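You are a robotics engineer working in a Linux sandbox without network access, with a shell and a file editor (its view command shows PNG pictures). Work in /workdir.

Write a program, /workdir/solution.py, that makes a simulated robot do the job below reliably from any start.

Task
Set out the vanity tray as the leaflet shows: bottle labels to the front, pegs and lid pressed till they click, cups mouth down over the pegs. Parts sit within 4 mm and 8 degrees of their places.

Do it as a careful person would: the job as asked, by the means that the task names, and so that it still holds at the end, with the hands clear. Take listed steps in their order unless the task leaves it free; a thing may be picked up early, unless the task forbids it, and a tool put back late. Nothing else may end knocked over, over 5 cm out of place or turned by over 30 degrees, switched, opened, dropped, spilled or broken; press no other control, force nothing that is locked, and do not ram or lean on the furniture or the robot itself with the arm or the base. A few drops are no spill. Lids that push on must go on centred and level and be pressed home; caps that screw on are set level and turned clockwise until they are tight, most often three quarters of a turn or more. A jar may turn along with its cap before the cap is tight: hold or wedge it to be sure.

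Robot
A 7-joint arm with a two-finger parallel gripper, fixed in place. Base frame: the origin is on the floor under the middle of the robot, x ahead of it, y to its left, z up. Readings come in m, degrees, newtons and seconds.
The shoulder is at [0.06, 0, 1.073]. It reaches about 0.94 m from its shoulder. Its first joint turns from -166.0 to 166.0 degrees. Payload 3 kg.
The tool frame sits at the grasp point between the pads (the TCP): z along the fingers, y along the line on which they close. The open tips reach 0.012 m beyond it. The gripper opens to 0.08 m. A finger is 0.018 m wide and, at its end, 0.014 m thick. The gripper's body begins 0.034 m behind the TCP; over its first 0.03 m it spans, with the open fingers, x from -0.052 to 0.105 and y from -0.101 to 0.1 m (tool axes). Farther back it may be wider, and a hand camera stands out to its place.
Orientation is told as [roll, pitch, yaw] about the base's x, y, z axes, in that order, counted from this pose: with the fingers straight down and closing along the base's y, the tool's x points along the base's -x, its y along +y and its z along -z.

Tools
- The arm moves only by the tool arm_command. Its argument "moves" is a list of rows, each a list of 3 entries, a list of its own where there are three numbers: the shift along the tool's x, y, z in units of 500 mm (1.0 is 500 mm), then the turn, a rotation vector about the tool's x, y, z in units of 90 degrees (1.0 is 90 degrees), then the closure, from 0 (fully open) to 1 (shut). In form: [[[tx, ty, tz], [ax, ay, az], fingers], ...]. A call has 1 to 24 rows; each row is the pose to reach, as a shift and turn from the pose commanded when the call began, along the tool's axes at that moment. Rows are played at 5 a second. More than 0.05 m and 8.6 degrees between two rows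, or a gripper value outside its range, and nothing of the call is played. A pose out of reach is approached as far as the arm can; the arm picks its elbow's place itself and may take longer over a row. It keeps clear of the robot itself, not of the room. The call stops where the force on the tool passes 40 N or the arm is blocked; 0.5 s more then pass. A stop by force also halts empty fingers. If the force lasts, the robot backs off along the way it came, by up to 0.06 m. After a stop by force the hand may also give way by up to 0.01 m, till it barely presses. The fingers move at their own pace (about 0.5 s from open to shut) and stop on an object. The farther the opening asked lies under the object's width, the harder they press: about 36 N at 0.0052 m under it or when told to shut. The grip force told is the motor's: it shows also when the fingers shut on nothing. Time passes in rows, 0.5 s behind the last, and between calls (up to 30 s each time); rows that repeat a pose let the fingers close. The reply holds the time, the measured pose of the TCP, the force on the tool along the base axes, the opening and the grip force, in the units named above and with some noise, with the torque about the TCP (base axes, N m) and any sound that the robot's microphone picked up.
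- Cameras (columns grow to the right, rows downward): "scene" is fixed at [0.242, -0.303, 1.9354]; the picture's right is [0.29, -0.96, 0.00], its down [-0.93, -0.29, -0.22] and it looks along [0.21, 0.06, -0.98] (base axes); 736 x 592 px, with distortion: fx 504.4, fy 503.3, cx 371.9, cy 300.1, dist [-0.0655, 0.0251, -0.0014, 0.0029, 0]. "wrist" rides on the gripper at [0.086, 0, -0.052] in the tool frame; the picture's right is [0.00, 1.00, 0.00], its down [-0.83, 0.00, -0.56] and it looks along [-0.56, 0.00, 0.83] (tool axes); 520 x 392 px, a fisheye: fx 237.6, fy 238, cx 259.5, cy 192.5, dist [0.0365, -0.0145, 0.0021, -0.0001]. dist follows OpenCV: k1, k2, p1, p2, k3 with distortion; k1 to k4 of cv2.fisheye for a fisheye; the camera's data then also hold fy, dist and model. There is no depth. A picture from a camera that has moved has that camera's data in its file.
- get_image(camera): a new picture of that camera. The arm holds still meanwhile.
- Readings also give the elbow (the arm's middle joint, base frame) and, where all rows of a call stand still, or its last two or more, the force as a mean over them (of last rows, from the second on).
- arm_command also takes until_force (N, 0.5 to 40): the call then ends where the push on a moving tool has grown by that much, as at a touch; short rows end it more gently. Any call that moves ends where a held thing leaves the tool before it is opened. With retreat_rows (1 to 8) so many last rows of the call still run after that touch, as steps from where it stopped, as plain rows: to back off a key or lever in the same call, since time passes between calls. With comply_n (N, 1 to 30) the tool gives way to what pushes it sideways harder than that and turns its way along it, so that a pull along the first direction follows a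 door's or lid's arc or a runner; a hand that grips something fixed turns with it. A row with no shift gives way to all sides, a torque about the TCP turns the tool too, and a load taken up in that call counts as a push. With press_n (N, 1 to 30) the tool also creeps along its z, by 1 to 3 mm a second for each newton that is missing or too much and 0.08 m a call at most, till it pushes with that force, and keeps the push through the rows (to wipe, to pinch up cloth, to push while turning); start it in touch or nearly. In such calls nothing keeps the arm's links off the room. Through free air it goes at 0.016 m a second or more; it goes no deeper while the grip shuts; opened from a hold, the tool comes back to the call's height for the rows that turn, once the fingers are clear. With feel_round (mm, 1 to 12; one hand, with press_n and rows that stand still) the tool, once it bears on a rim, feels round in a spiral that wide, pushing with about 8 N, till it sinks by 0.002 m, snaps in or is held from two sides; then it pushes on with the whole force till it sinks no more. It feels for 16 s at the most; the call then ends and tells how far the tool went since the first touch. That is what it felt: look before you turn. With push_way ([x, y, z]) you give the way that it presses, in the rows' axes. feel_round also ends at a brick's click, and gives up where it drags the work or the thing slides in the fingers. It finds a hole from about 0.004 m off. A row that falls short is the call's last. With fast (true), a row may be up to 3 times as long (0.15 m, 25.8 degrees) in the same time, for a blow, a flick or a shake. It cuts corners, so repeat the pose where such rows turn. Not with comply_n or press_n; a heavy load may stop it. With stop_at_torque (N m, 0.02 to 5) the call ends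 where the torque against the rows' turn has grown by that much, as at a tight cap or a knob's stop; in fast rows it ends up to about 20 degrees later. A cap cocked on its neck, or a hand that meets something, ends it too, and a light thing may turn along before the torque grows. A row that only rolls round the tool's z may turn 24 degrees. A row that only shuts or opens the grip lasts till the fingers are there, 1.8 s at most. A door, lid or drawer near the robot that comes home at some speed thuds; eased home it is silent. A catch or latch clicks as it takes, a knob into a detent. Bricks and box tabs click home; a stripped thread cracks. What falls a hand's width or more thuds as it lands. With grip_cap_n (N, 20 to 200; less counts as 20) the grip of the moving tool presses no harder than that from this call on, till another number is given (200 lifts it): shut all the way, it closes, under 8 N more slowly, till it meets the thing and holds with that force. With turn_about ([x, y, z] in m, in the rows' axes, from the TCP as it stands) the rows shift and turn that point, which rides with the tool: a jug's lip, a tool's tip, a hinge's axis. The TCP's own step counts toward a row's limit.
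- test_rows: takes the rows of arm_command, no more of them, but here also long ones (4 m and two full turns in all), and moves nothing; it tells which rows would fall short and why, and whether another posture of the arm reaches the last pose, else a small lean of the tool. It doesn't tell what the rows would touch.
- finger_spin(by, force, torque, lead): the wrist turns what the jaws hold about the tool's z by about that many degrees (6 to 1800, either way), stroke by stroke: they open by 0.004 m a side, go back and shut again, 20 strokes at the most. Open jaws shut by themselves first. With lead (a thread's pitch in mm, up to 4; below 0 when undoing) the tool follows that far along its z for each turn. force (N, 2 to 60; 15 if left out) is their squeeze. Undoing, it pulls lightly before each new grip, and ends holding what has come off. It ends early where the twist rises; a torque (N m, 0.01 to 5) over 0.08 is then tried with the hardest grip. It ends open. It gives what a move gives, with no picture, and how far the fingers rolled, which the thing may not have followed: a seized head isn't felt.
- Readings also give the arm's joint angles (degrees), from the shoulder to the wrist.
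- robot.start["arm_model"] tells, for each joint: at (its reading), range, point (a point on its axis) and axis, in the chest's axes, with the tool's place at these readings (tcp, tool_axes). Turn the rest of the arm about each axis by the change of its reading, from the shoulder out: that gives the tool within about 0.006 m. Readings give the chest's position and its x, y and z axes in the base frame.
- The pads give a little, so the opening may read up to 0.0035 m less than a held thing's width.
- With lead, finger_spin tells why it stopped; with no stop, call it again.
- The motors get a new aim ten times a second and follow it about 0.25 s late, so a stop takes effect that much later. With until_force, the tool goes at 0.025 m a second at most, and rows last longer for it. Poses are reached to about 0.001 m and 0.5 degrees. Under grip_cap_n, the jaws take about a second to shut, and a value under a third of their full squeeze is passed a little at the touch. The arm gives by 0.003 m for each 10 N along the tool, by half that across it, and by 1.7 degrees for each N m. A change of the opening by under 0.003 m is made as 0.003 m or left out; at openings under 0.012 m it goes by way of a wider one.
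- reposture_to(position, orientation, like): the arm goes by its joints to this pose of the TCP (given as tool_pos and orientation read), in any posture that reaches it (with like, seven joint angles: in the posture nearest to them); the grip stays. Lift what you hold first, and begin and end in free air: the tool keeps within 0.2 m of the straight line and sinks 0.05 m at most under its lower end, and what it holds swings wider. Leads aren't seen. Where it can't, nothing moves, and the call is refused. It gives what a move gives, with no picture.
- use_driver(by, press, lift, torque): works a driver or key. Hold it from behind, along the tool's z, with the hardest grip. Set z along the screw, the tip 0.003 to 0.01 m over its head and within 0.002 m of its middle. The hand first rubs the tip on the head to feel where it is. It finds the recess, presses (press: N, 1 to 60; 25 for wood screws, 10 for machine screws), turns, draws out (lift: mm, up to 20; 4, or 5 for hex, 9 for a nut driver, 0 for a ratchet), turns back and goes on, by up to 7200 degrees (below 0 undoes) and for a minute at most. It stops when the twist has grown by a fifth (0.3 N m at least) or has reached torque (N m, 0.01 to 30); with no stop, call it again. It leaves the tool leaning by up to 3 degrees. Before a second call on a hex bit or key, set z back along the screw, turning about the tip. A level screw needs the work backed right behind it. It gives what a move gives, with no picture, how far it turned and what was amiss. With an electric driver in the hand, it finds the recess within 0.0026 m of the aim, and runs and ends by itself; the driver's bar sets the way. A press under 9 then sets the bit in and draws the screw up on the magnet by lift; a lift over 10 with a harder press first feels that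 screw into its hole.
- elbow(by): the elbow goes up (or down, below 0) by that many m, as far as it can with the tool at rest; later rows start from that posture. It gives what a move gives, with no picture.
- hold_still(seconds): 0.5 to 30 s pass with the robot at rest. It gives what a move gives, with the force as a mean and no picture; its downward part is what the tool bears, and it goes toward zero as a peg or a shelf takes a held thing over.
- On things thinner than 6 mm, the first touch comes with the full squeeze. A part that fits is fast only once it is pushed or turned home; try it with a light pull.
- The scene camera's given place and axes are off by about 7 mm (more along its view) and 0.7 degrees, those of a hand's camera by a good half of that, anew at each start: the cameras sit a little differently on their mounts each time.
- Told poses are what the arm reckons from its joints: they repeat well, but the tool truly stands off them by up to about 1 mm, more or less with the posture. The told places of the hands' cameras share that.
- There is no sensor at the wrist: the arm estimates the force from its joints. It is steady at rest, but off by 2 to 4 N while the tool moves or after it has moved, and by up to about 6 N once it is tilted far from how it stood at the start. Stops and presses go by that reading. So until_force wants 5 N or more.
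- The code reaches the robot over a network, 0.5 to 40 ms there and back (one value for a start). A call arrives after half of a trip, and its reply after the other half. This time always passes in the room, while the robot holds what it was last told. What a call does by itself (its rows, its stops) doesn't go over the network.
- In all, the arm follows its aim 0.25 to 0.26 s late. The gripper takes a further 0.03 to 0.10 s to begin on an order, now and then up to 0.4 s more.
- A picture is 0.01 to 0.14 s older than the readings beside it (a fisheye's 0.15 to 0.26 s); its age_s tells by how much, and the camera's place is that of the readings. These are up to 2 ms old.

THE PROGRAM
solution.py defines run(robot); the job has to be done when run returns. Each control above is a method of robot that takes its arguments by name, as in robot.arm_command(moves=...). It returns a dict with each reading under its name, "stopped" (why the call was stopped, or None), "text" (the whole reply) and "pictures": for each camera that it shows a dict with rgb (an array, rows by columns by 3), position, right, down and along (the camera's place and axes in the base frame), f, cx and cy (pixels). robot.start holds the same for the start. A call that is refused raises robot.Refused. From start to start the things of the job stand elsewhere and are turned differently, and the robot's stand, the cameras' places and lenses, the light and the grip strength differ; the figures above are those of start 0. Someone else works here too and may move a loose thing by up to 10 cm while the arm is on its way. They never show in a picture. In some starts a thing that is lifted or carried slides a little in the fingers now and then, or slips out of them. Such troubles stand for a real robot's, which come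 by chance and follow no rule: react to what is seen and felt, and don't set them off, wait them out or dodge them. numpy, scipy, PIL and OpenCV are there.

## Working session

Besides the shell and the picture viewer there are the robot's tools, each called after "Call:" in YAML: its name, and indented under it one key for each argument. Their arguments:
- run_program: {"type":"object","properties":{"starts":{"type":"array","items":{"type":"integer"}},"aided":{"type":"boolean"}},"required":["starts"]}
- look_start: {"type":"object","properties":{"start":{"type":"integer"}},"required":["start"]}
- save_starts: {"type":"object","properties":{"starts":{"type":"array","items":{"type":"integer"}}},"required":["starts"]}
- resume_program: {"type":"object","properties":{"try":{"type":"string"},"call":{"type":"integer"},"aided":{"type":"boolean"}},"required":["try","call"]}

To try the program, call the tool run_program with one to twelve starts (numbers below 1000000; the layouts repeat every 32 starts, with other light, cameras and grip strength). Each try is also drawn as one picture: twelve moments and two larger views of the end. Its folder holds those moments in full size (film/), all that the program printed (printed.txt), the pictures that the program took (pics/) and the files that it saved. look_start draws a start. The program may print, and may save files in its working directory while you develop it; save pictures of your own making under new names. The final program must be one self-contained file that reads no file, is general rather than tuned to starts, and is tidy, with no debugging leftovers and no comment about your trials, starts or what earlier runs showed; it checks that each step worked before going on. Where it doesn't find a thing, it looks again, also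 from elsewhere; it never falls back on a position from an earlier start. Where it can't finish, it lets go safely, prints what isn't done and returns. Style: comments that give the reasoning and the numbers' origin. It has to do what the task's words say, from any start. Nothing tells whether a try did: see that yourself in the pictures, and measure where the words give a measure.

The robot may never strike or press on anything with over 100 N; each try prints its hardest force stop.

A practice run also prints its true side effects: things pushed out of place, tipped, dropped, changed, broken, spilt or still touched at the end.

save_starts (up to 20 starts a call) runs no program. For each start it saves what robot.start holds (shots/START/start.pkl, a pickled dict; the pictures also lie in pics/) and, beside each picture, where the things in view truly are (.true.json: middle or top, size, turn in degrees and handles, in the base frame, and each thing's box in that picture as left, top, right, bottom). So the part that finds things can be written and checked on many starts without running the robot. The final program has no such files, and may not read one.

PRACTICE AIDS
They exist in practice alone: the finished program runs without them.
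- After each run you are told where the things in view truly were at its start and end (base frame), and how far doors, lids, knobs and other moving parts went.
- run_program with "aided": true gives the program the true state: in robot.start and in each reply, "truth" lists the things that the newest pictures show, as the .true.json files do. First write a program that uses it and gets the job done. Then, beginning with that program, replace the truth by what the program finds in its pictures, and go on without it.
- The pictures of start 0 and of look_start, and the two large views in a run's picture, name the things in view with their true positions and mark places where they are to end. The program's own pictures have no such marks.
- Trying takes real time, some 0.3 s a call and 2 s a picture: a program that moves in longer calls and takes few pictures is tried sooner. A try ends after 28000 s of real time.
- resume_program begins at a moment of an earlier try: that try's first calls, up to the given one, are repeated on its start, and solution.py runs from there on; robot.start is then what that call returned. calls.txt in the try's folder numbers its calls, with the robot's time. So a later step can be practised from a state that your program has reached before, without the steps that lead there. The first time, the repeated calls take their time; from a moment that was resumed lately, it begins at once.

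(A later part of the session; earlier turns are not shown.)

```bash
cd /workdir; cat src/g_job.py | head -520
```

```text
# ----------------------------------------------------------------------------------------------
# The job
# ----------------------------------------------------------------------------------------------

@dataclass
class Load:
    """The part in the fingers."""
    thing: Thing
    grip: Grip
    pose: np.ndarray    # in the tool frame
    width: float        # the opening that was read once it was gripped
    origin: Place
    taken_at: np.ndarray

    @property
    def edge_on(self):
        """Whether the camera sees no more of it than a thin edge."""
        return self.grip.hold.width < 5

    def skin(self):
        return transform(self.pose, self.thing.kind.shape.skin(7 * MM))

    def as_seen(self, step):
        """Its pose in the tool frame after a shift and a turn, and wider between the pads by a share."""
        squash = (self.width / MM + 1) / self.grip.hold.width if self.thing.kind.dent else 1
        return stepped(step) @ np.diag([1, squash + step[6], 1, 1]) @ self.pose

    def fit(self, views, others, reaches, start=(0, 0, 0), slack=1.0):
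        """Fits it to pictures: (support, pose). It starts so far (mm) along the pads and down
        between them, and turned by so many degrees."""
        kind = self.thing.kind
        along, sink, turn = start
        slack = max(slack, 3 * lying(self.origin.pose))     # the tips' mere corners hold it less firmly
        start = np.array([*(along * MM * np.eye(3)[0] - sink * MM * views[0].tool[2, :3]), 0, turn * DEG, 0, 0])
        # The pads give a little. What is held by one end droops, and what came out of a holder may
        # have leant in it. Rounded edges make it look narrower, which must not pass for distance.
        sigma = [0.8 * MM * slack, 0.4 * MM, 0.6 * MM * slack, (1 if self.grip.hold.x else 0.3) * DEG,
                 (0.8 if self.thing.home else 0.4) * DEG * slack, 0.3 * DEG,
                 (2 if kind.dent else 0.5) * MM / np.ptp(transform(self.pose, kind.shape.corners())[:, 1])]
        fit = fit_edges(kind.shape, lambda step: [(view, view.camera, view.tool @ self.as_seen(start + step))
                                                  for view in views], sigma, reaches, others)
        return fit.support, stepped(start + fit.step) @ self.pose

    def fit_slid(self, views, others, alongs=(0,), sinks=(0,), turns=(0,), slack=3):
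        """The best fit among these ways in which it can have slid between the pads."""
        return max((self.fit(views, others, (4, 3, 2, 2), start, slack) for start in product(alongs, sinks, turns)),
                   key=lambda fit: fit[0])


SINKS = range(0, 24, 4)     # mm; a part that has slid farther is no longer between the pads
# The pockets leave about 1 mm of play. A part that lands on the rim twice is tried off by so many
# millimetres along the pads, where the pictures tell least, and across them.
TRIES = [(0, 0), (0, 0), (-1.4, 0), (1.4, 0), (0, -1.4), (0, 1.4), (-2.7, 0), (2.7, 0),
         (-1, -1), (1, 1), (1, -1), (-1, 1), (0, -2.7), (0, 2.7), (-4, 0), (4, 0)]


class Job:
    def __init__(self, robot):
        self.arm = Arm(robot)
        self.world = World()
        self.load = None
        self.astray = []        # things that are not where they were thought to be
        self.cleared = []       # things that only seemed so, for the way the hand looked at them

    # Getting about ---------------------------------------------------------------------------

    def check_load(self, look=False):
        """Raises trouble if the fingers have lost their load."""
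        arm, load = self.arm, self.load
        if load is None:
            return
        if load.thing.kind.dent:    # so light a grip hardly shows in the readings
            there = (not (look or arm.alarmed)
                     or load.fit_slid([arm.look()], self.world.obstacles(), sinks=SINKS)[0] > 0.35)
        else:
            there = arm.width > 0.6 * load.width and arm.state["gripper_force"] > 5
        if not there:
            # It has fallen to the counter, or on to what stands there, somewhere under the hand.
            T = arm.tool @ load.pose
            self.world.put(load.thing, upright(*T[:2, 3], self.world.counter, yaw_of(T)))
            self.load = self.world.carried = None
            load.thing.label = 0
            self.astray.append(load.thing)
            raise Trouble(f"the {load.thing.name} slipped out of the fingers")

    def move(self, poses, **options):
        arm = self.arm
        for _ in range(3):
            arrived = arm.follow(poses, **options)
            self.check_load()
            if arrived:
                return
            if arm.state["stopped"] and not arm.alarmed:
                break
            poses = poses[np.argmin([gap(arm.tool, T)[0] for T in poses]):]
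        else:
            self.untwist()
        raise Trouble(f"the arm did not get there ({arm.state['stopped'] or 'out of reach'})")

    def untwist(self):
        """A wrist that has passed through straight can end up turned over, and stuck at the end of
        its range. It takes a wide swing of the hand to right it, so that is done high over everything."""
        arm = self.arm
        arm.follow([arm.raised(max(self.world.counter + 0.3 - arm.tool[2, 3], 0))], stride=0.02)
        bearing = arm.chain.polar(arm.tool[:3, 3])[0]
        high = pose(arm.chain.shoulder + [0.5 * np.cos(bearing), 0.5 * np.sin(bearing), 0.1], tool_axes(bearing))
        arm.reposture(high, arm.chain.solve(high[None])[0][0])
        note("   untwisted", arm.state["joint angles"])
        self.check_load()

    def route(self, goal):
        """A way to the goal. A load is carried low, so as not to fall far. The empty hand goes high
        if it can, over things that someone may have moved meanwhile."""
        arm, terrain = self.arm, self.world.terrain()
        skin = gripper_skin(max(arm.width, arm.opening))
        if self.load:
            return plan_route(arm.chain, terrain, arm.tool, arm.joints, goal, np.vstack([skin, self.load.skin()]))
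        return (plan_route(arm.chain, terrain, arm.tool, arm.joints, goal, skin, goal[2, 3])
                or plan_route(arm.chain, terrain, arm.tool, arm.joints, goal, skin))

    def travel(self, goal):
        route = self.route(goal)
        if route is None:
            raise Trouble("there is no way to get there")
        self.move(route[:-1])
        self.arm.tidy_posture()     # here it still has room all round
        self.check_load()
        if gap(self.arm.aimed, goal)[0] > 3 * MM:
            self.move([goal])

    def fly(self, position, yaw, tilt):
        """Takes a picture from high over everything; yaw counts from the bearing."""
        arm = self.arm
        bearing, radius = arm.chain.polar(np.array(position))
        for radius in np.clip(radius, 0.40, 0.74) + np.array([0, -0.05, 0.05, -0.1, 0.1, -0.16]):
            place = arm.chain.shoulder[:2] + radius * np.array([np.cos(bearing), np.sin(bearing)])
            route = self.route(pose([*place, position[2]], tool_axes(bearing + yaw * DEG, tilt * DEG)))
            if route:
                arm.follow(route)
                arm.tidy_posture()
                break
        return arm.look()

    def lower(self, goal, marks=(), force=6):
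        """Goes straight down to the goal till it touches; tells how far it stopped short.

        A stop takes effect a quarter of a second late, so it crawls near the marks: the heights
        over the goal at which a touch is to be expected."""
        arm, marks = self.arm, list(marks)
        for _ in range(5):
            before, heights = arm.tool, [max(arm.aimed[2, 3] - goal[2, 3], MM)]
            while heights[-1] > 0:
                near = any(-3 * MM < heights[-1] - mark < 6 * MM for mark in marks)
                heights.append(max(heights[-1] - (1.2 if near else 4) * MM, 0))
            arrived = arm.follow([shifted(goal, height * UP) for height in heights[1:]], until_force=force)
            self.check_load()
            # The force reading jumps by some newtons as the arm sets off, so a stop is a touch
            # only if a second try gets no farther.
            if arrived or before[2, 3] - arm.tool[2, 3] < 0.8 * MM:
                break
            marks.append(arm.tool[2, 3] - goal[2, 3])
        return arm.tool[2, 3] - goal[2, 3]

    # Surveying -------------------------------------------------------------------------------

    def find_tray(self):
        self.arm.follow([self.arm.raised(1.12 - self.arm.tool[2, 3])])
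        tray = self.world.tray
        for bearing in np.radians([20, -20, 55, -55, 0]):
            out = np.array([np.cos(bearing), np.sin(bearing)])
            view = self.fly((*(self.arm.chain.shoulder[:2] + 0.52 * out), 1.14), 0, -10)
            search = Search([view], upright(*0.5 * out, COUNTER, bearing), (1.0, 1.2), 5 * MM)
            for T in search.candidates(tray, 3):
                T, fit = fit_pose(TRAY.shape, T, [view], [0.01, 0.01, 0.01, 0.01, 0.01, 0.05], (5, 3, 2))
                if fit.support > 0.6 and fit.count > 250:
                    tray.pose = upright(*T[:2, 3], COUNTER, yaw_of(T))
                    return view
        raise Trouble("the tray is nowhere to be seen")

    def calibrate(self, views, doubt):
        """Finds how the hand camera really sits, and the tray, from pictures taken all round it.
        The camera is turned about the pads, and shifted by about doubt at most."""
        def placing(step):
            mount = pose(PAD_TIPS) @ stepped(step) @ pose(-PAD_TIPS) @ self.arm.mount
            return [(view, view.tool @ mount, nudged(start, step[6:])) for view in views]

        start = self.world.tray.pose
        sigma = [doubt] * 3 + [0.5 * DEG] * 3 + [0.01, 0.01, 2 * MM, 0, 0, 2 * DEG]     # the tray lies flat
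        fit = fit_edges(TRAY.shape, placing, sigma, (12, 9, 6, 4, 3, 2, 2))
        for view, camera, tray in placing(fit.step):
            view.camera = camera
        self.arm.mount = inverse(view.tool) @ camera
        self.world.tray.pose, self.world.counter = tray, tray[2, 3]
        note("calibrated", round(fit.support, 3), 1000 * (place_by_pads(views) - self.arm.mount[:3, 3]))

    def sweep(self, turn=0, height=0.34):
        """Pictures of the counter all round the tray."""
        stations = [(0.44, 0, 175, -22), (0.22, 0.02, 175, -22), (-0.2, 0.1, 175, -22), (-0.42, 0.08, 175, -22),
                    (-0.44, -0.12, 0, -15), (-0.22, -0.16, 0, -15), (0.2, -0.16, 0, -15), (0.44, -0.14, 0, -15)]
        return [self.fly(transform(self.world.tray.pose, (x, y, height)), yaw + turn, tilt)
                for x, y, yaw, tilt in stations]

    def survey(self):
        world = self.world
        views = [self.find_tray()]
        over = transform(world.tray.pose, (0, -0.04, 0.29))
        views += [self.fly(over, yaw, tilt) for yaw, tilt in ((-85, 0), (0, 18), (0, -25), (90, 0), (175, 0))]
        self.calibrate(views, 5 * MM)
        # From afar a shift of the camera looks much like a turn; the pads, close by, tell them apart.
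        self.arm.mount[:3, 3] = place_by_pads(views)
        self.calibrate(views, 0)
        views += self.sweep()
        world.take_stock(views)
        if len(world.standing()) < len(world.things):
            world.take_stock(views + self.sweep(turn=-80, height=0.31))
        corners = np.vstack([transform(T, shape.corners()) for shape, T in world.obstacles()])
        world.extent = Delaunay(corners[corners[:, 2] < world.counter + 5 * MM, :2])

    def look_round(self, thing, near):
        """Seeks a thing about this pose, from two sides or four: (sighting, pictures)."""
        views = []
        for yaws in ((0, 180), (90, -90)):
            views += [self.fly((*thing.kind.middle(near)[:2], self.world.counter + 0.29), yaw, -22) for yaw in yaws]
            sighting = self.world.search_round(thing, near, views)
            note(f"   relocate {thing.name} {sighting.rating:.2f}", sighting.pose is not None and (sighting.pose[:3, 3] - near[:3, 3]) * 1000, 0 if sighting.pose is None else round(lean_of(sighting.pose) / DEG))
            # What lies may be propped on something, which takes pictures from all sides to tell.
            if sighting.rating > (SURE if sighting.host else PLAIN) and lean_of(sighting.pose) < 5 * DEG:
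                break
        return sighting, views

    def seek(self, thing):
        """Looks for a thing that is not where it was: near there, and unless it is plain to see
        there, all over the counter. If it is nowhere, it is left without a pose."""
        world, near, best, views = self.world, thing.pose, Sighting(), []
        if near is None and thing.home and world.home(thing).host.pose is not None:
            near = world.home(thing).pose
        if near is not None:
            best, views = self.look_round(thing, near)
        if best.rating < (SURE if best.host else PLAIN):
            search = world.whole_counter(views + self.sweep(-40, 0.31), thing, *world.contents(thing))
            afar = world.search_for(thing, search, groups=3)
            note(f"   afar {afar.rating:.2f}")
            promising = afar.rating > max(best.rating - 0.1, GONE)
            if promising and (best.rating < SURE or gap(afar.pose, best.pose)[0] > 0.1):
                best, views = max((best, views), self.look_round(thing, afar.pose), key=lambda pair: pair[0].rating)
        if best.rating > SURE:
            world.accept(thing, best, views)
        else:
            world.forget(thing)

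    # Taking ----------------------------------------------------------------------------------

    def approach(self, move):
        """Comes down over the part; tells whether all is still as the move was planned for."""
        thing, world, arm, planned = move.thing, self.world, self.arm, move.thing.pose
        arm.opening = move.grip.opening
        hover = over(thing, planned @ move.grip.tool, arm.opening)
        high = shifted(hover, max(world.counter + 0.24 - hover[2, 3], 0.03) * UP)
        views = []
        if self.route(high):
            self.travel(high)
            views.append(arm.look())
            loose = [other for other in world.standing(*self.cleared) if not other.host]
            self.astray += world.missing(loose, views[0])
            if self.astray:
                return False
            if len(world.standing()) < len(world.things):   # what has not been found may be in the way
                self.descend(hover)
            else:
                self.move([hover], stride=0.02)
        else:
            self.travel(hover)
        views.append(arm.look())
        # It may have been moved since the first picture.
        latest = world.refine(thing, thing.pose, views[-1:])[1]
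        note(f"  latest {latest:.2f}")
        if latest < FOUND and not thing.host and thing not in self.cleared:
            self.astray.append(thing)
            return False
        if thing.kind is SIGN and thing.host:   # edge on it shows little; its slot tells more
            T, rating = world.refine(thing.host, thing.host.pose, views)
            note(f"  holder {rating:.2f}", 1000 * (T[:3, 3] - thing.host.pose[:3, 3]))
            if rating > FOUND:
                world.put(thing.host, T)
        T, rating = world.remeasure(thing, views)
        note(f"  hover {rating:.2f}", 1000 * (T[:3, 3] - planned[:3, 3]), round(wrap(yaw_of(T) - yaw_of(planned)) / DEG, 1))
        doubles, others = thing.kind.doubles(T), world.obstacles(thing)
        counts = [sum(view.confirms(thing.kind.shape, each, others) for view in views) for each in doubles]
        if len(doubles) > 1: note(f"  alike {counts[0]:.0f} {max(counts):.0f} {np.median(counts):.0f}", np.argmax(counts))
        if max(counts) > counts[0] + 8:
            T, rating = world.refine(thing, doubles[np.argmax(counts)], views)
        if rating >= FOUND:
            world.put(thing, T)
        elif thing not in self.cleared or rating < GONE:
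            self.astray.append(thing)
            return False
        world.read_label(thing, views)
        distance, angle = gap(planned, thing.pose)
        return distance < 4 * MM and angle < 9 * DEG

    def descend(self, tool, feel=0.0):
        """Brings the empty hand straight down to this pose, or by up to feel farther, till it touches."""
        self.move([shifted(tool, (self.arm.tool[2, 3] - tool[2, 3]) * UP)])
        if self.lower(shifted(tool, -feel * UP), marks=[feel] * bool(feel), force=8) > 3 * MM + feel:
            raise Trouble("the hand met something on its way down")

    def take(self, move):
        thing, arm, grip, kind = move.thing, self.arm, move.grip, move.thing.kind
        tool = thing.pose @ grip.tool
        self.astray.append(thing)   # until it is in the fingers
        # For the edges of the thin sign, the tips must be right down on what it lies on.
        self.descend(tool, feel=3 * MM * (kind is SIGN and lying(thing.pose)))
        if kind.dent:
            # The fingers overshoot on a soft wall and come back; the wall takes a second to follow.
            for _ in range(2):
                arm.set_opening((grip.hold.width - kind.dent) * MM)
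                arm.rest(1)
        else:
            arm.set_opening(0, grip_cap_n=kind.squeeze)
            # The pads give, and so the opening reads up to 3.5 mm under the width.
            if not max(grip.hold.width - 5, 1) < arm.width / MM < grip.hold.width + 3:
                raise Trouble(f"the fingers did not close on the {thing.name}")
        self.astray.remove(thing)
        origin = Place(inverse(thing.host.pose) @ thing.pose, thing.host, 0.03) if thing.host else Place(thing.pose)
        # The pads have centred and squared it. Along them it is off by what the hand was off.
        miss = inverse(arm.tool) @ tool
        held = stepped([miss[0, 3], 0, miss[2, 3], 0, miss[0, 2], 0]) @ inverse(grip.tool)
        self.load = load = Load(thing, grip, held, arm.width, origin, arm.tool)
        self.world.carried = thing
        thing.host, thing.seated, thing.clicked = None, False, False
        before = load.pose  # dev
        views, others = [arm.look()], self.world.obstacles()
        # A wide search would take one face of the thin sign for the other.
        support, held = load.fit(views, others, (2, 2, 2) if load.edge_on else (4, 3, 2, 2))
        rival, other = load.fit_slid(views, others, alongs=(-2.5, 2.5), slack=1)
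        load.pose = other if rival > support + 0.15 and not load.edge_on else held
        note(f"  closed w{arm.width * 1000:.1f} f{arm.state['gripper_force']} s{support:.2f} r{rival:.2f}", 1000 * (load.pose - before)[:3, 3])

    def shove(self, move):
        """Pushes or turns a fallen part out of a tight corner, slowly, so that it does not roll on."""
        thing, arm, grip = move.thing, self.arm, move.grip
        start = thing.pose @ grip.tool
        shift = (move.place.pose @ grip.tool - start)[:3, 3]
        thing.failed += (grip,)     # it is not shoved the same way twice
        self.astray.append(thing)
        self.descend(start)
        self.world.put(thing, move.place.pose)
        if grip.opening:
            for opening in [*np.linspace(grip.opening, (grip.hold.width + 2) * MM, 5)[1:], grip.opening]:
                arm.set_opening(opening, grip_cap_n=20)
                note("  turned", arm.width)
        else:
            arm.follow([shifted(start, shift + RUN_UP * unit(shift))], stride=4 * MM, until_force=10)
            note("  shoved", arm.state["stopped"], 1000 * (arm.tool - move.place.pose @ move.grip.tool)[:3, 3])
        self.move([over(thing, arm.aimed, grip.opening)], stride=0.012)

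    # Setting down ----------------------------------------------------------------------------

    def aim(self, place):
        """The tool's pose that has the part at the place."""
        return place.pose @ inverse(self.load.pose)

    def clear_of(self, tool, room):
        """The tool raised till the part that it holds is so far over all that is under it."""
        headroom = self.world.terrain().headroom(transform(tool, self.load.skin()), 2)
        return shifted(tool, (room - headroom) * UP)

    def feel_foot(self, place):
        """Finds by touch how far the part has slid, by setting it on the rim beside its place."""
        arm, load = self.arm, self.load
        on_rim = shifted(self.aim(place), place.depth * UP)
        # Off to the side of a pad, the push can't turn it between the pads.
        sides = np.sign([-load.pose[1, 3]]) if load.grip.hold.x else (1, -1)
        tools = np.array([shifted(on_rim, side * off * MM * unit(on_rim[:3, 1] * [1, 1, 0]))
                          for off in (7, 4) for side in sides])
        margins = self.world.terrain().margin(carried(tools, gripper_skin(arm.width)))
        beside = tools[np.minimum(margins, 4).argmax()]
        self.move([shifted(beside, (arm.tool[2, 3] - beside[2, 3]) * UP)])
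        sunk = self.lower(shifted(beside, -0.012 * UP), marks=np.arange(0, 0.04, 0.006)) - 0.012
        note("  felt", round(1000 * sunk, 1), _n())
        self.move([arm.raised(0.008)])
        if abs(sunk) > 2.5 * MM:
            load.pose = inverse(arm.tool) @ shifted(arm.tool @ load.pose, -sunk * UP)

    def gauge(self, place, views, landed, feel):
        """Finds how the part sits in the fingers now, and how a bottle's label faces in them."""
        load, others = self.load, self.world.obstacles()
        kind = load.thing.kind
        before = load.pose  # dev
        support, held = load.fit(views, others, (3, 2, 2))
        rival, slid = load.fit_slid(views, others, sinks=SINKS)
        note(f"  gauge {support:.2f}", 1000 * (held - before)[:3, 3], f"slid {rival:.2f}", 1000 * (slid - before)[:3, 3], _n())
        if rival < 0.35:
            self.check_load(look=True)
        # Rims behind the part can pass for its own edges, so it takes a touch to prove a slide.
        sinks = np.linalg.norm(slid[:3, 3] - held[:3, 3]) > 3 * MM and rival > support + 0.15
        if place.snug(kind) and (feel or sinks):
            self.feel_foot(place)
            support, held = load.fit(views, others, (3, 2, 2))
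        # A landing on a rim pushes one side of its foot up, which can turn it between the pads.
        if landed or support < 0.45:
            rival, turned = load.fit_slid(views, others, sinks=(0,) if support > 0.45 else SINKS,
                                          turns=(0, -3, 3, -7, 7, -12, 12), slack=2)
            note(f"  refit {support:.2f} turned {rival:.2f}", 1000 * (turned - load.pose)[:3, 3], round(gap(turned, load.pose)[1] / DEG))
            held = turned if rival > support + (0.1 if landed else 0.25) else held
        load.pose = held
        if kind is BOTTLE and not lying(load.origin.pose):
            turn = label_turn(load.thing, [(view, view.tool @ held) for view in views], others)
            note("  label", turn and round(turn / DEG))
            if turn is not None:
                load.pose, load.thing.label = held @ upright(0, 0, 0, turn), 1e3 * np.abs(wrap(ROUND_ABOUT))
            elif place.host:
                load.thing.label = 0
                raise Trouble("its label is not where it seemed to be")

    def line_up(self, place, landed, feel):
        """Looks at the part and its place from two heights over it, and corrects for both."""
        arm, world, load, views = self.arm, self.world, self.load, []
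        for room in (0.04, 0.02):
            self.move([self.clear_of(self.aim(place), room)], stride=0.02)
            views.append(arm.look())
        if not load.edge_on:
            self.gauge(place, views, landed, feel)
        elif place.host:    # it hardly shows against the tray
            self.feel_foot(place)
        if place.host:
            for view in views:
                view.own.append((load.thing.kind.shape, view.tool @ load.pose))
            world.realign(place.host, views)
        if world.terrain().headroom(transform(self.aim(place), gripper_skin(load.grip.opening)), 0) < -2 * MM:
            raise Trouble("held as it is now, it leaves the hand no room")

    def insert(self, place, offset):
        """Lowers the part at its place, off by so much; tells how high it stuck, or 0 if it is in."""
        arm, load = self.arm, self.load
        home = shifted(self.aim(place), offset)
        start = shifted(home, (place.depth + 6 * MM) * UP)
        self.move([shifted(start, max(arm.tool[2, 3] - start[2, 3], 0) * UP)], stride=0.012)
        arm.clicked = False
        height = self.lower(shifted(home, -3 * MM * UP), marks=(place.depth + 3 * MM, 3 * MM)) - 3 * MM
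        # If the floor does not come, the part has been pushed up in the fingers. But a cup is held
        # too lightly for the floor to be felt.
        if height < -2.4 * MM and not load.thing.kind.dent:
            height = self.lower(shifted(home, -0.013 * UP), marks=(0.004, 0.01)) - 0.013
        note("  lowered", 1000 * offset[:2], 1000 * (arm.tool - home)[:3, 3], "of", place.depth * 1000, arm.state["ft_force"], _n())
        if not (load.thing.clicks and place.host and place.host.name == load.thing.seat[0]):
            return height if height > (3 * MM if place.snug(load.thing.kind) else 0.022) else 0
        if not arm.clicked:
            # The arm gives by some millimetres for each 10 N, so it is sent well past the seat.
            arm.follow([arm.raised(-0.022)], stride=1.1 * MM, until_force=22)
            note("  pushed", arm.clicked, 1000 * (arm.tool - home)[:3, 3], arm.state["ft_force"])
        if not arm.clicked:
            arm.feel_round(force=25, spiral=5)
            note("  pressed", arm.clicked, 1000 * (arm.tool - home)[:3, 3], arm.state["ft_force"], arm.state["stopped"])
        return 0 if arm.clicked else max(height, place.depth)

    def prop(self):
        """Leans the sign on the back wall of its slot; tells its pose there.

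        Upright on its thin foot it tips at the least jolt, by the 10 degrees that the slot allows."""
        arm, load = self.arm, self.load
        rim = pose((0, 0, load.thing.depth * MM))
        leaning = arm.tool @ load.pose @ rim @ stepped([0, 1.8 * MM, 0, -2 * DEG, 0, 0]) @ inverse(rim)
        tool = leaning @ inverse(load.pose)
        self.move([arm.raised(2 * MM), shifted(tool, 2 * MM * UP)], stride=2 * MM)
        self.lower(shifted(tool, -2 * MM * UP), marks=(2 * MM,))
        return leaning

    def release(self, T):
        """Lets go of the part, which is now at T, and lifts the hand off it."""
        load, arm = self.load, self.arm
        self.world.put(load.thing, T)
        self.load = self.world.carried = None
        arm.set_opening(load.grip.opening)
        back = drawn_back(arm.aimed)
        self.move([back] * (back is not arm.aimed) + [over(load.thing, back, arm.opening)], stride=0.012)

    def set_down(self, place):
        thing, arm = self.load.thing, self.arm
        if not place.host:      # it sits a little off in the fingers, which may take another turn of the hand
            middle = thing.kind.middle(place.pose)
            options = (Place(swung(place.pose, middle, turn * DEG)) for turn in (0, 10, -10, 20, -20))
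            place = next((each for each in options if self.route(self.clear_of(self.aim(each), 0.04))), place)
        self.travel(self.clear_of(self.aim(place), 0.04))
        offsets = np.pad(TRIES, ((0, 0), (0, 1))) @ rotation(tool_angles(arm.tool)[0] * UP).T * MM
        height = 0
        for count, offset in enumerate(offsets if place.snug(thing.kind) else offsets[:1]):
            # If it was not the rim that stopped it, it has slid in the fingers.
            slid = count > 0 and abs(height - place.depth) > 3 * MM
            if slid or count in (0, 1, 4, 10):
                self.line_up(place, landed=count > 0 or lying(self.load.origin.pose), feel=slid)
            height = self.insert(place, offset)
            if not height:
                break
            over_rim = self.aim(place)[2, 3] + place.depth + 6 * MM
            self.move([arm.raised(max(over_rim - arm.tool[2, 3], 6 * MM))], stride=0.012)
        else:
            raise Trouble(f"the {thing.name} does not go in")
        thing.host, thing.clicked = place.host, arm.clicked
        self.release(self.prop() if thing.kind is SIGN and place.host else place.pose)
        self.confirm(thing, place)

    def confirm(self, thing, place):
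        """Looks whether the part has stayed as it was set; if it seems not, from other sides too."""
        world, views = self.world, [self.arm.look()]
        for yaw in (90, -90, None):
            T, rating = world.remeasure(thing, views, 1.5 * MM)
            askew, rival = world.best(thing, caught(thing.kind, place), views, 1.5 * MM)
            note(f"  after {rating:.2f} rival {rival:.2f}", 1000 * (T[:3, 3] - place.pose[:3, 3]), round(gap(T, place.pose)[1] / DEG, 1))
            if rating > max(rival + 0.06, FOUND) and gap(T, place.pose)[1] < 5 * DEG or yaw is None:
                break
            views.append(self.fly(place.pose[:3, 3] + 0.25 * UP, yaw, -22))
        if thing.kind is BOTTLE and place.host:
            turn = label_turn(thing, [(views[0], T)], world.obstacles(thing))
            note("  label after", turn and round(turn / DEG))
            if turn and abs(turn) > 9 * DEG:    # from up here it is read to within 6 degrees
                T = T @ upright(0, 0, 0, turn)
        world.put(thing, askew if rival > rating + 0.1 else T)
```

```bash
cd /workdir; cat src/g_job.py | tail -n +520; cat src/z_run.py; cat src/b_view.py
```

```text
        world.put(thing, askew if rival > rating + 0.1 else T)
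        if max(rating, rival) > GONE:
            world.check_seat(thing)
        else:
            self.astray.append(thing)

    def recover(self):
        """After trouble: puts back what is still in the fingers, and lifts the hand clear."""
        if self.load:
            load = self.load
            # Back where it was; on the counter, so turned that the hand is as it was when it took it.
            back = load.taken_at @ load.pose
            back = back if lying(back) else upright(*load.origin.pose[:3, 3], yaw_of(back))
            try:
                self.set_down(load.origin if load.origin.host else Place(back))
            except Trouble as trouble:
                print(f"While putting the {load.thing.name} back: {trouble}.")
        self.let_go()

    def let_go(self):
        """Lowers what is in the fingers on to whatever is under it, opens, and lifts the hand clear."""
        arm, world = self.arm, self.world
        if self.load:
            thing = self.load.thing
            try:
                self.lower(arm.raised(world.counter - transform(arm.tool, self.load.skin())[:, 2].min()))
                self.astray.append(thing)
                self.release(arm.tool @ self.load.pose)
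            except Trouble as trouble:
                print(f"While letting go of the {thing.name}: {trouble}.")
        arm.set_opening(min(max(arm.opening, arm.width + 8 * MM), FULL_OPENING))
        arm.follow([arm.raised(max(world.counter + 0.22 - arm.tool[2, 3], 0))], stride=0.02)

    # The whole -------------------------------------------------------------------------------

    def round_up(self):
        """Finds the things that have gone astray, holders first, since their contents go with them."""
        astray, self.astray = self.astray, []
        astray += [thing.host for thing in astray if not thing.seated and thing.host is not self.world.tray]
        for thing in self.world.things.values():
            if thing in astray:
                self.seek(thing)
                if thing.pose is not None:
                    self.cleared.append(thing)
                    self.world.check_seat(thing)

    def see_to(self, thing):
        """Gets one part into its seat."""
        troubles = 0
        for _ in range(16):
            move = NO_MOVE
            try:
                if thing.pose is None:
                    self.astray.append(thing)
                self.round_up()
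                if thing.pose is None:
                    print(f"The {thing.name} is nowhere to be seen.")
                    note("TROUBLE lost", thing.name)
                    return
                if thing.seated or not self.world.ready_for(thing):
                    return
                move = next_move(self.arm, self.world, thing)
                if np.isinf(move.cost):
                    print(f"There is no way to take the {thing.name} and set it in.")
                    note("TROUBLE no way", thing.name)
                    return
                note(move.thing.name, "seat" if move.place.host else "SHOVE" if move.shove else "ASIDE", "cost %.1f" % move.cost, "w", move.grip.hold.width, (tool_angles(move.thing.pose @ move.grip.tool)[:2] / DEG).round(), "call", _n())
                if not self.approach(move):
                    continue
                if move.shove:
                    self.shove(move)
                else:
                    self.take(move)
                    self.set_down(move.place)
            except Trouble as trouble:
                print(f"{thing.name}: {trouble}.")
                note("TROUBLE", trouble, _n())
                self.recover()
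                if move.grip:
                    move.thing.failed += (move.grip,)
                troubles += 1
                if troubles == 5:
                    return

    def inspect(self):
        """Looks the tray over; what does not show in its seat any more is sought."""
        world = self.world
        for x in (-0.13, 0.13):
            view = self.fly(transform(world.tray.pose, (x, -0.03, 0.27)), 0, -5)
            self.astray += world.missing([thing for thing in world.standing() if thing.seated], view)
        self.round_up()

    def work(self):
        """Goes through the leaflet, and again for whatever is left."""
        self.survey()
        parts = [thing for thing in self.world.things.values() if thing.seat]
        for _ in range(3):
            for part in parts:
                if not part.seated and self.world.ready_for(part):
                    part.failed = ()
                    self.see_to(part)
            self.inspect()
            if all(part.seated for part in parts):
                break


def run(robot):
    job = Job(robot)
    try:
        job.work()
    except Trouble as trouble:
        print(f"Giving up: {trouble}.")
        job.let_go()
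    left = [thing.name for thing in job.world.things.values() if thing.seat and not thing.seated]
    print("Not done: " + ", ".join(left) + "." if left else "The tray is set out.")


# ----------------------------------------------------------------------------------------------
# Pictures, and fitting shapes to their edges
# ----------------------------------------------------------------------------------------------

class View:
    """One picture of the hand's camera, with the poses that the tool and the camera had."""

    def __init__(self, picture, tool, mount, opening):
        self.rgb = picture["rgb"].astype(np.float32)
        self.smooth = cv2.GaussianBlur(self.rgb, (0, 0), 0.6)
        self.tool, self.camera = tool, tool @ mount
        self.own = [(PALM, tool), (finger_shape(opening), tool)]    # what of the hand is in the way
        self.focal = np.array([picture["f"], picture.get("fy", picture["f"])])
        self.centre = np.array([picture["cx"], picture["cy"]])
        self.lens = picture["dist"]
        # The brightest fifth of any picture of the work is the white counter.
        some = self.smooth[::4, ::4].reshape(-1, 3)
        self.white = np.median(some[some.sum(1) >= np.percentile(some.sum(1), 80)], 0)

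    @property
    def eye(self):
        return self.camera[:3, 3]

    def pixels(self, local):
        """Pixels of points given in the camera's frame, and whether they are in the picture."""
        x, y, z = local[..., 0], local[..., 1], local[..., 2]
        off_axis = np.sqrt(x * x + y * y) + 1e-9
        angle = np.arctan2(off_axis, z)
        k, a2 = self.lens, angle * angle
        scale = angle * (1 + a2 * (k[0] + a2 * (k[1] + a2 * (k[2] + a2 * k[3])))) / off_axis
        u, v = x * scale * self.focal[0] + self.centre[0], y * scale * self.focal[1] + self.centre[1]
        rows, columns = self.rgb.shape[:2]
        # The fisheye's picture is a disc that goes black a little beyond 59 degrees.
        inside = (u > 3) & (v > 3) & (u < columns - 4) & (v < rows - 4) & (angle < 59 * DEG)
        return np.stack([u, v], -1), inside

    def project(self, points):
        return self.pixels(transform(inverse(self.camera), points))

    def sample(self, pixels, image=None, method=cv2.INTER_LINEAR):
        image = self.smooth if image is None else image
        if pixels.size == 0:
            return np.zeros(pixels.shape[:-1] + image.shape[2:], np.float32)
        grid = pixels.reshape(len(pixels), -1, 2).astype(np.float32)
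        values = cv2.remap(image, grid, None, method, borderMode=cv2.BORDER_REPLICATE)
        return values.reshape(pixels.shape[:-1] + image.shape[2:])

    def tint(self, rgb):
        """Redness, blueness and log(brightness), all against the counter: free of cast and light."""
        level = (np.maximum(rgb, 0) + 6) / (self.white + 6)     # 6 damps the grain in the dark
        top = level.max(-1, keepdims=True)
        return np.concatenate([(level[..., ::2] - level[..., 1:2]) / top, np.log(top)], -1)

    def tints_at(self, points):
        return self.tint(self.sample(self.project(points)[0]))

    def clear(self, points, others=()):
        """Which points are in the picture with neither the robot nor the other things before them."""
        seen = self.project(points)[1]
        for shape, T, grow in [(s, T, 2 * MM) for s, T in self.own] + [(s, T, MM) for s, T in others]:
            back, index = inverse(T), np.flatnonzero(seen)
            seen[index] = ~shape.hides(transform(back, self.eye), transform(back, points[index]), grow)
        return seen

    def visible_edges(self, shape, T, others=()):
        """The shape's edge samples that show: own points, pixels, normals in the picture, hollow."""
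        eye = transform(inverse(T), self.eye)
        points, tangents, hollow = shape.edges(eye)
        keep = ~shape.hides(eye, points, -0.4 * MM)
        keep[keep] = self.clear(transform(T, points[keep]), others)
        points, tangents, hollow = points[keep], tangents[keep], hollow[keep]
        pixels = self.project(transform(T, points))[0]
        along = unit(self.project(transform(T, points + 0.5 * MM * tangents))[0] - pixels)
        # Rims run anticlockwise seen from above, so this normal points out of the hollow.
        return points, pixels, along[:, ::-1] * [-1, 1], hollow

    def steps(self, pixels, normals, hollow, reach):
        """Seeks a step in colour within reach of each pixel, along its normal: (offset, strength).

        Strength runs from 0 (no more than grain) to 1 (a clear edge)."""
        across = np.arange(-reach - 1, reach + 1.01, 0.5)
        along = normals[:, ::-1] * [1, -1]
        grid = (pixels[:, None, None] + across[:, None, None] * normals[:, None, None]
                + np.array([-1.5, 0, 1.5])[:, None] * along[:, None, None])
        profile = self.sample(grid, method=cv2.INTER_CUBIC).mean(2)
        slope = profile[:, 2:] - profile[:, :-2]
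        size = np.where(hollow[:, None], slope.mean(2), np.sqrt((slope ** 2).mean(2)))
        before, middle, after = size[:, :-2], size[:, 1:-1], size[:, 2:]
        places = across[2:-2]
        merit = np.sqrt(np.maximum(middle, 0)) * np.exp(-0.5 * (places / reach) ** 2)
        merit *= (middle >= before) & (middle > after)
        best = (np.arange(len(pixels)), merit.argmax(1))
        bend = np.minimum(before[best] - 2 * middle[best] + after[best], -1e-6)
        offset = places[best[1]] + np.clip(0.25 * (before[best] - after[best]) / bend, -0.25, 0.25)
        # The grain makes slopes of up to about 1.5 grey levels a pixel.
        strength = np.clip((middle[best] - 1.5) / 4, 0, 1) * (merit[best] > 0)
        return offset, strength

    def confirms(self, shape, T, others=()):
        """How many of the shape's edge samples lie on edges in the picture."""
        _, pixels, normals, hollow = self.visible_edges(shape, T, others)
        offset, strength = self.steps(pixels, normals, hollow, 2)
        return strength[np.abs(offset) < 1].sum()


@dataclass
class Fit:
    step: np.ndarray      # the numbers that were sought
    support: float        # the share of the visible edges that the pictures confirm
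    count: int            # the number of visible edge samples


def fit_edges(shape, placing, sigma, reaches, others=()):
    """Finds the numbers that lay the shape's edges on those in the pictures.

    placing(numbers) gives a (view, camera pose, shape pose) for each picture; sigma tells how far
    each number may be from zero; reaches are the search widths in pixels, one for each round."""
    sigma = np.array(sigma, float)
    free = np.flatnonzero(sigma > 0)
    step = np.zeros(len(sigma))
    for reach in reaches:
        matches, strengths = [], []
        for view, camera, T in placing(step):
            # Seen from a camera that has moved, the shape is as if it had moved the other way.
            points, pixels, normals, hollow = view.visible_edges(
                shape, view.camera @ inverse(camera) @ T, others)
            offset, strength = view.steps(pixels, normals, hollow, reach)
            matches.append((points, normals, (pixels * normals).sum(1) + offset))
            strengths.append(strength)
        strength = np.concatenate(strengths)

        def misses(numbers):
            return np.concatenate([
                (view.pixels(transform(inverse(camera) @ T, points))[0] * normals).sum(1) - found
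                for (view, camera, T), (points, normals, found) in zip(placing(numbers), matches)])

        miss = misses(step)
        probes = np.diag(0.01 * sigma)[free]
        jacobian = np.stack([(misses(step + probe) - miss) / 0.01 for probe in probes], 1)
        change = np.zeros(len(free))
        for width in np.geomspace(0.6 * reach, max(0.2 * reach, 0.45), 6):
            weight = strength / (1 + ((miss + jacobian @ change) / width) ** 2) ** 2
            # Neighbouring samples err alike, so each counts as if it were 1 pixel uncertain.
            normal = jacobian.T @ (jacobian * weight[:, None]) + np.eye(len(free))
            change = -np.linalg.solve(normal, jacobian.T @ (weight * miss) + step[free] / sigma[free])
        step[free] += change * sigma[free]
    agree = strength * (np.abs(miss + jacobian @ change) < 0.8)
    return Fit(step, agree.sum() / max(len(agree), 1), len(agree))


def fit_pose(shape, T, views, sigma, reaches, others=()):
    """Refines the pose of a shape at rest; sigma is for shifts and turns in the base's axes."""
    def placing(step):
        moved = nudged(T, step)
        return [(view, view.camera, moved) for view in views]

    fit = fit_edges(shape, placing, sigma, reaches, others)
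    return nudged(T, fit.step), fit
```

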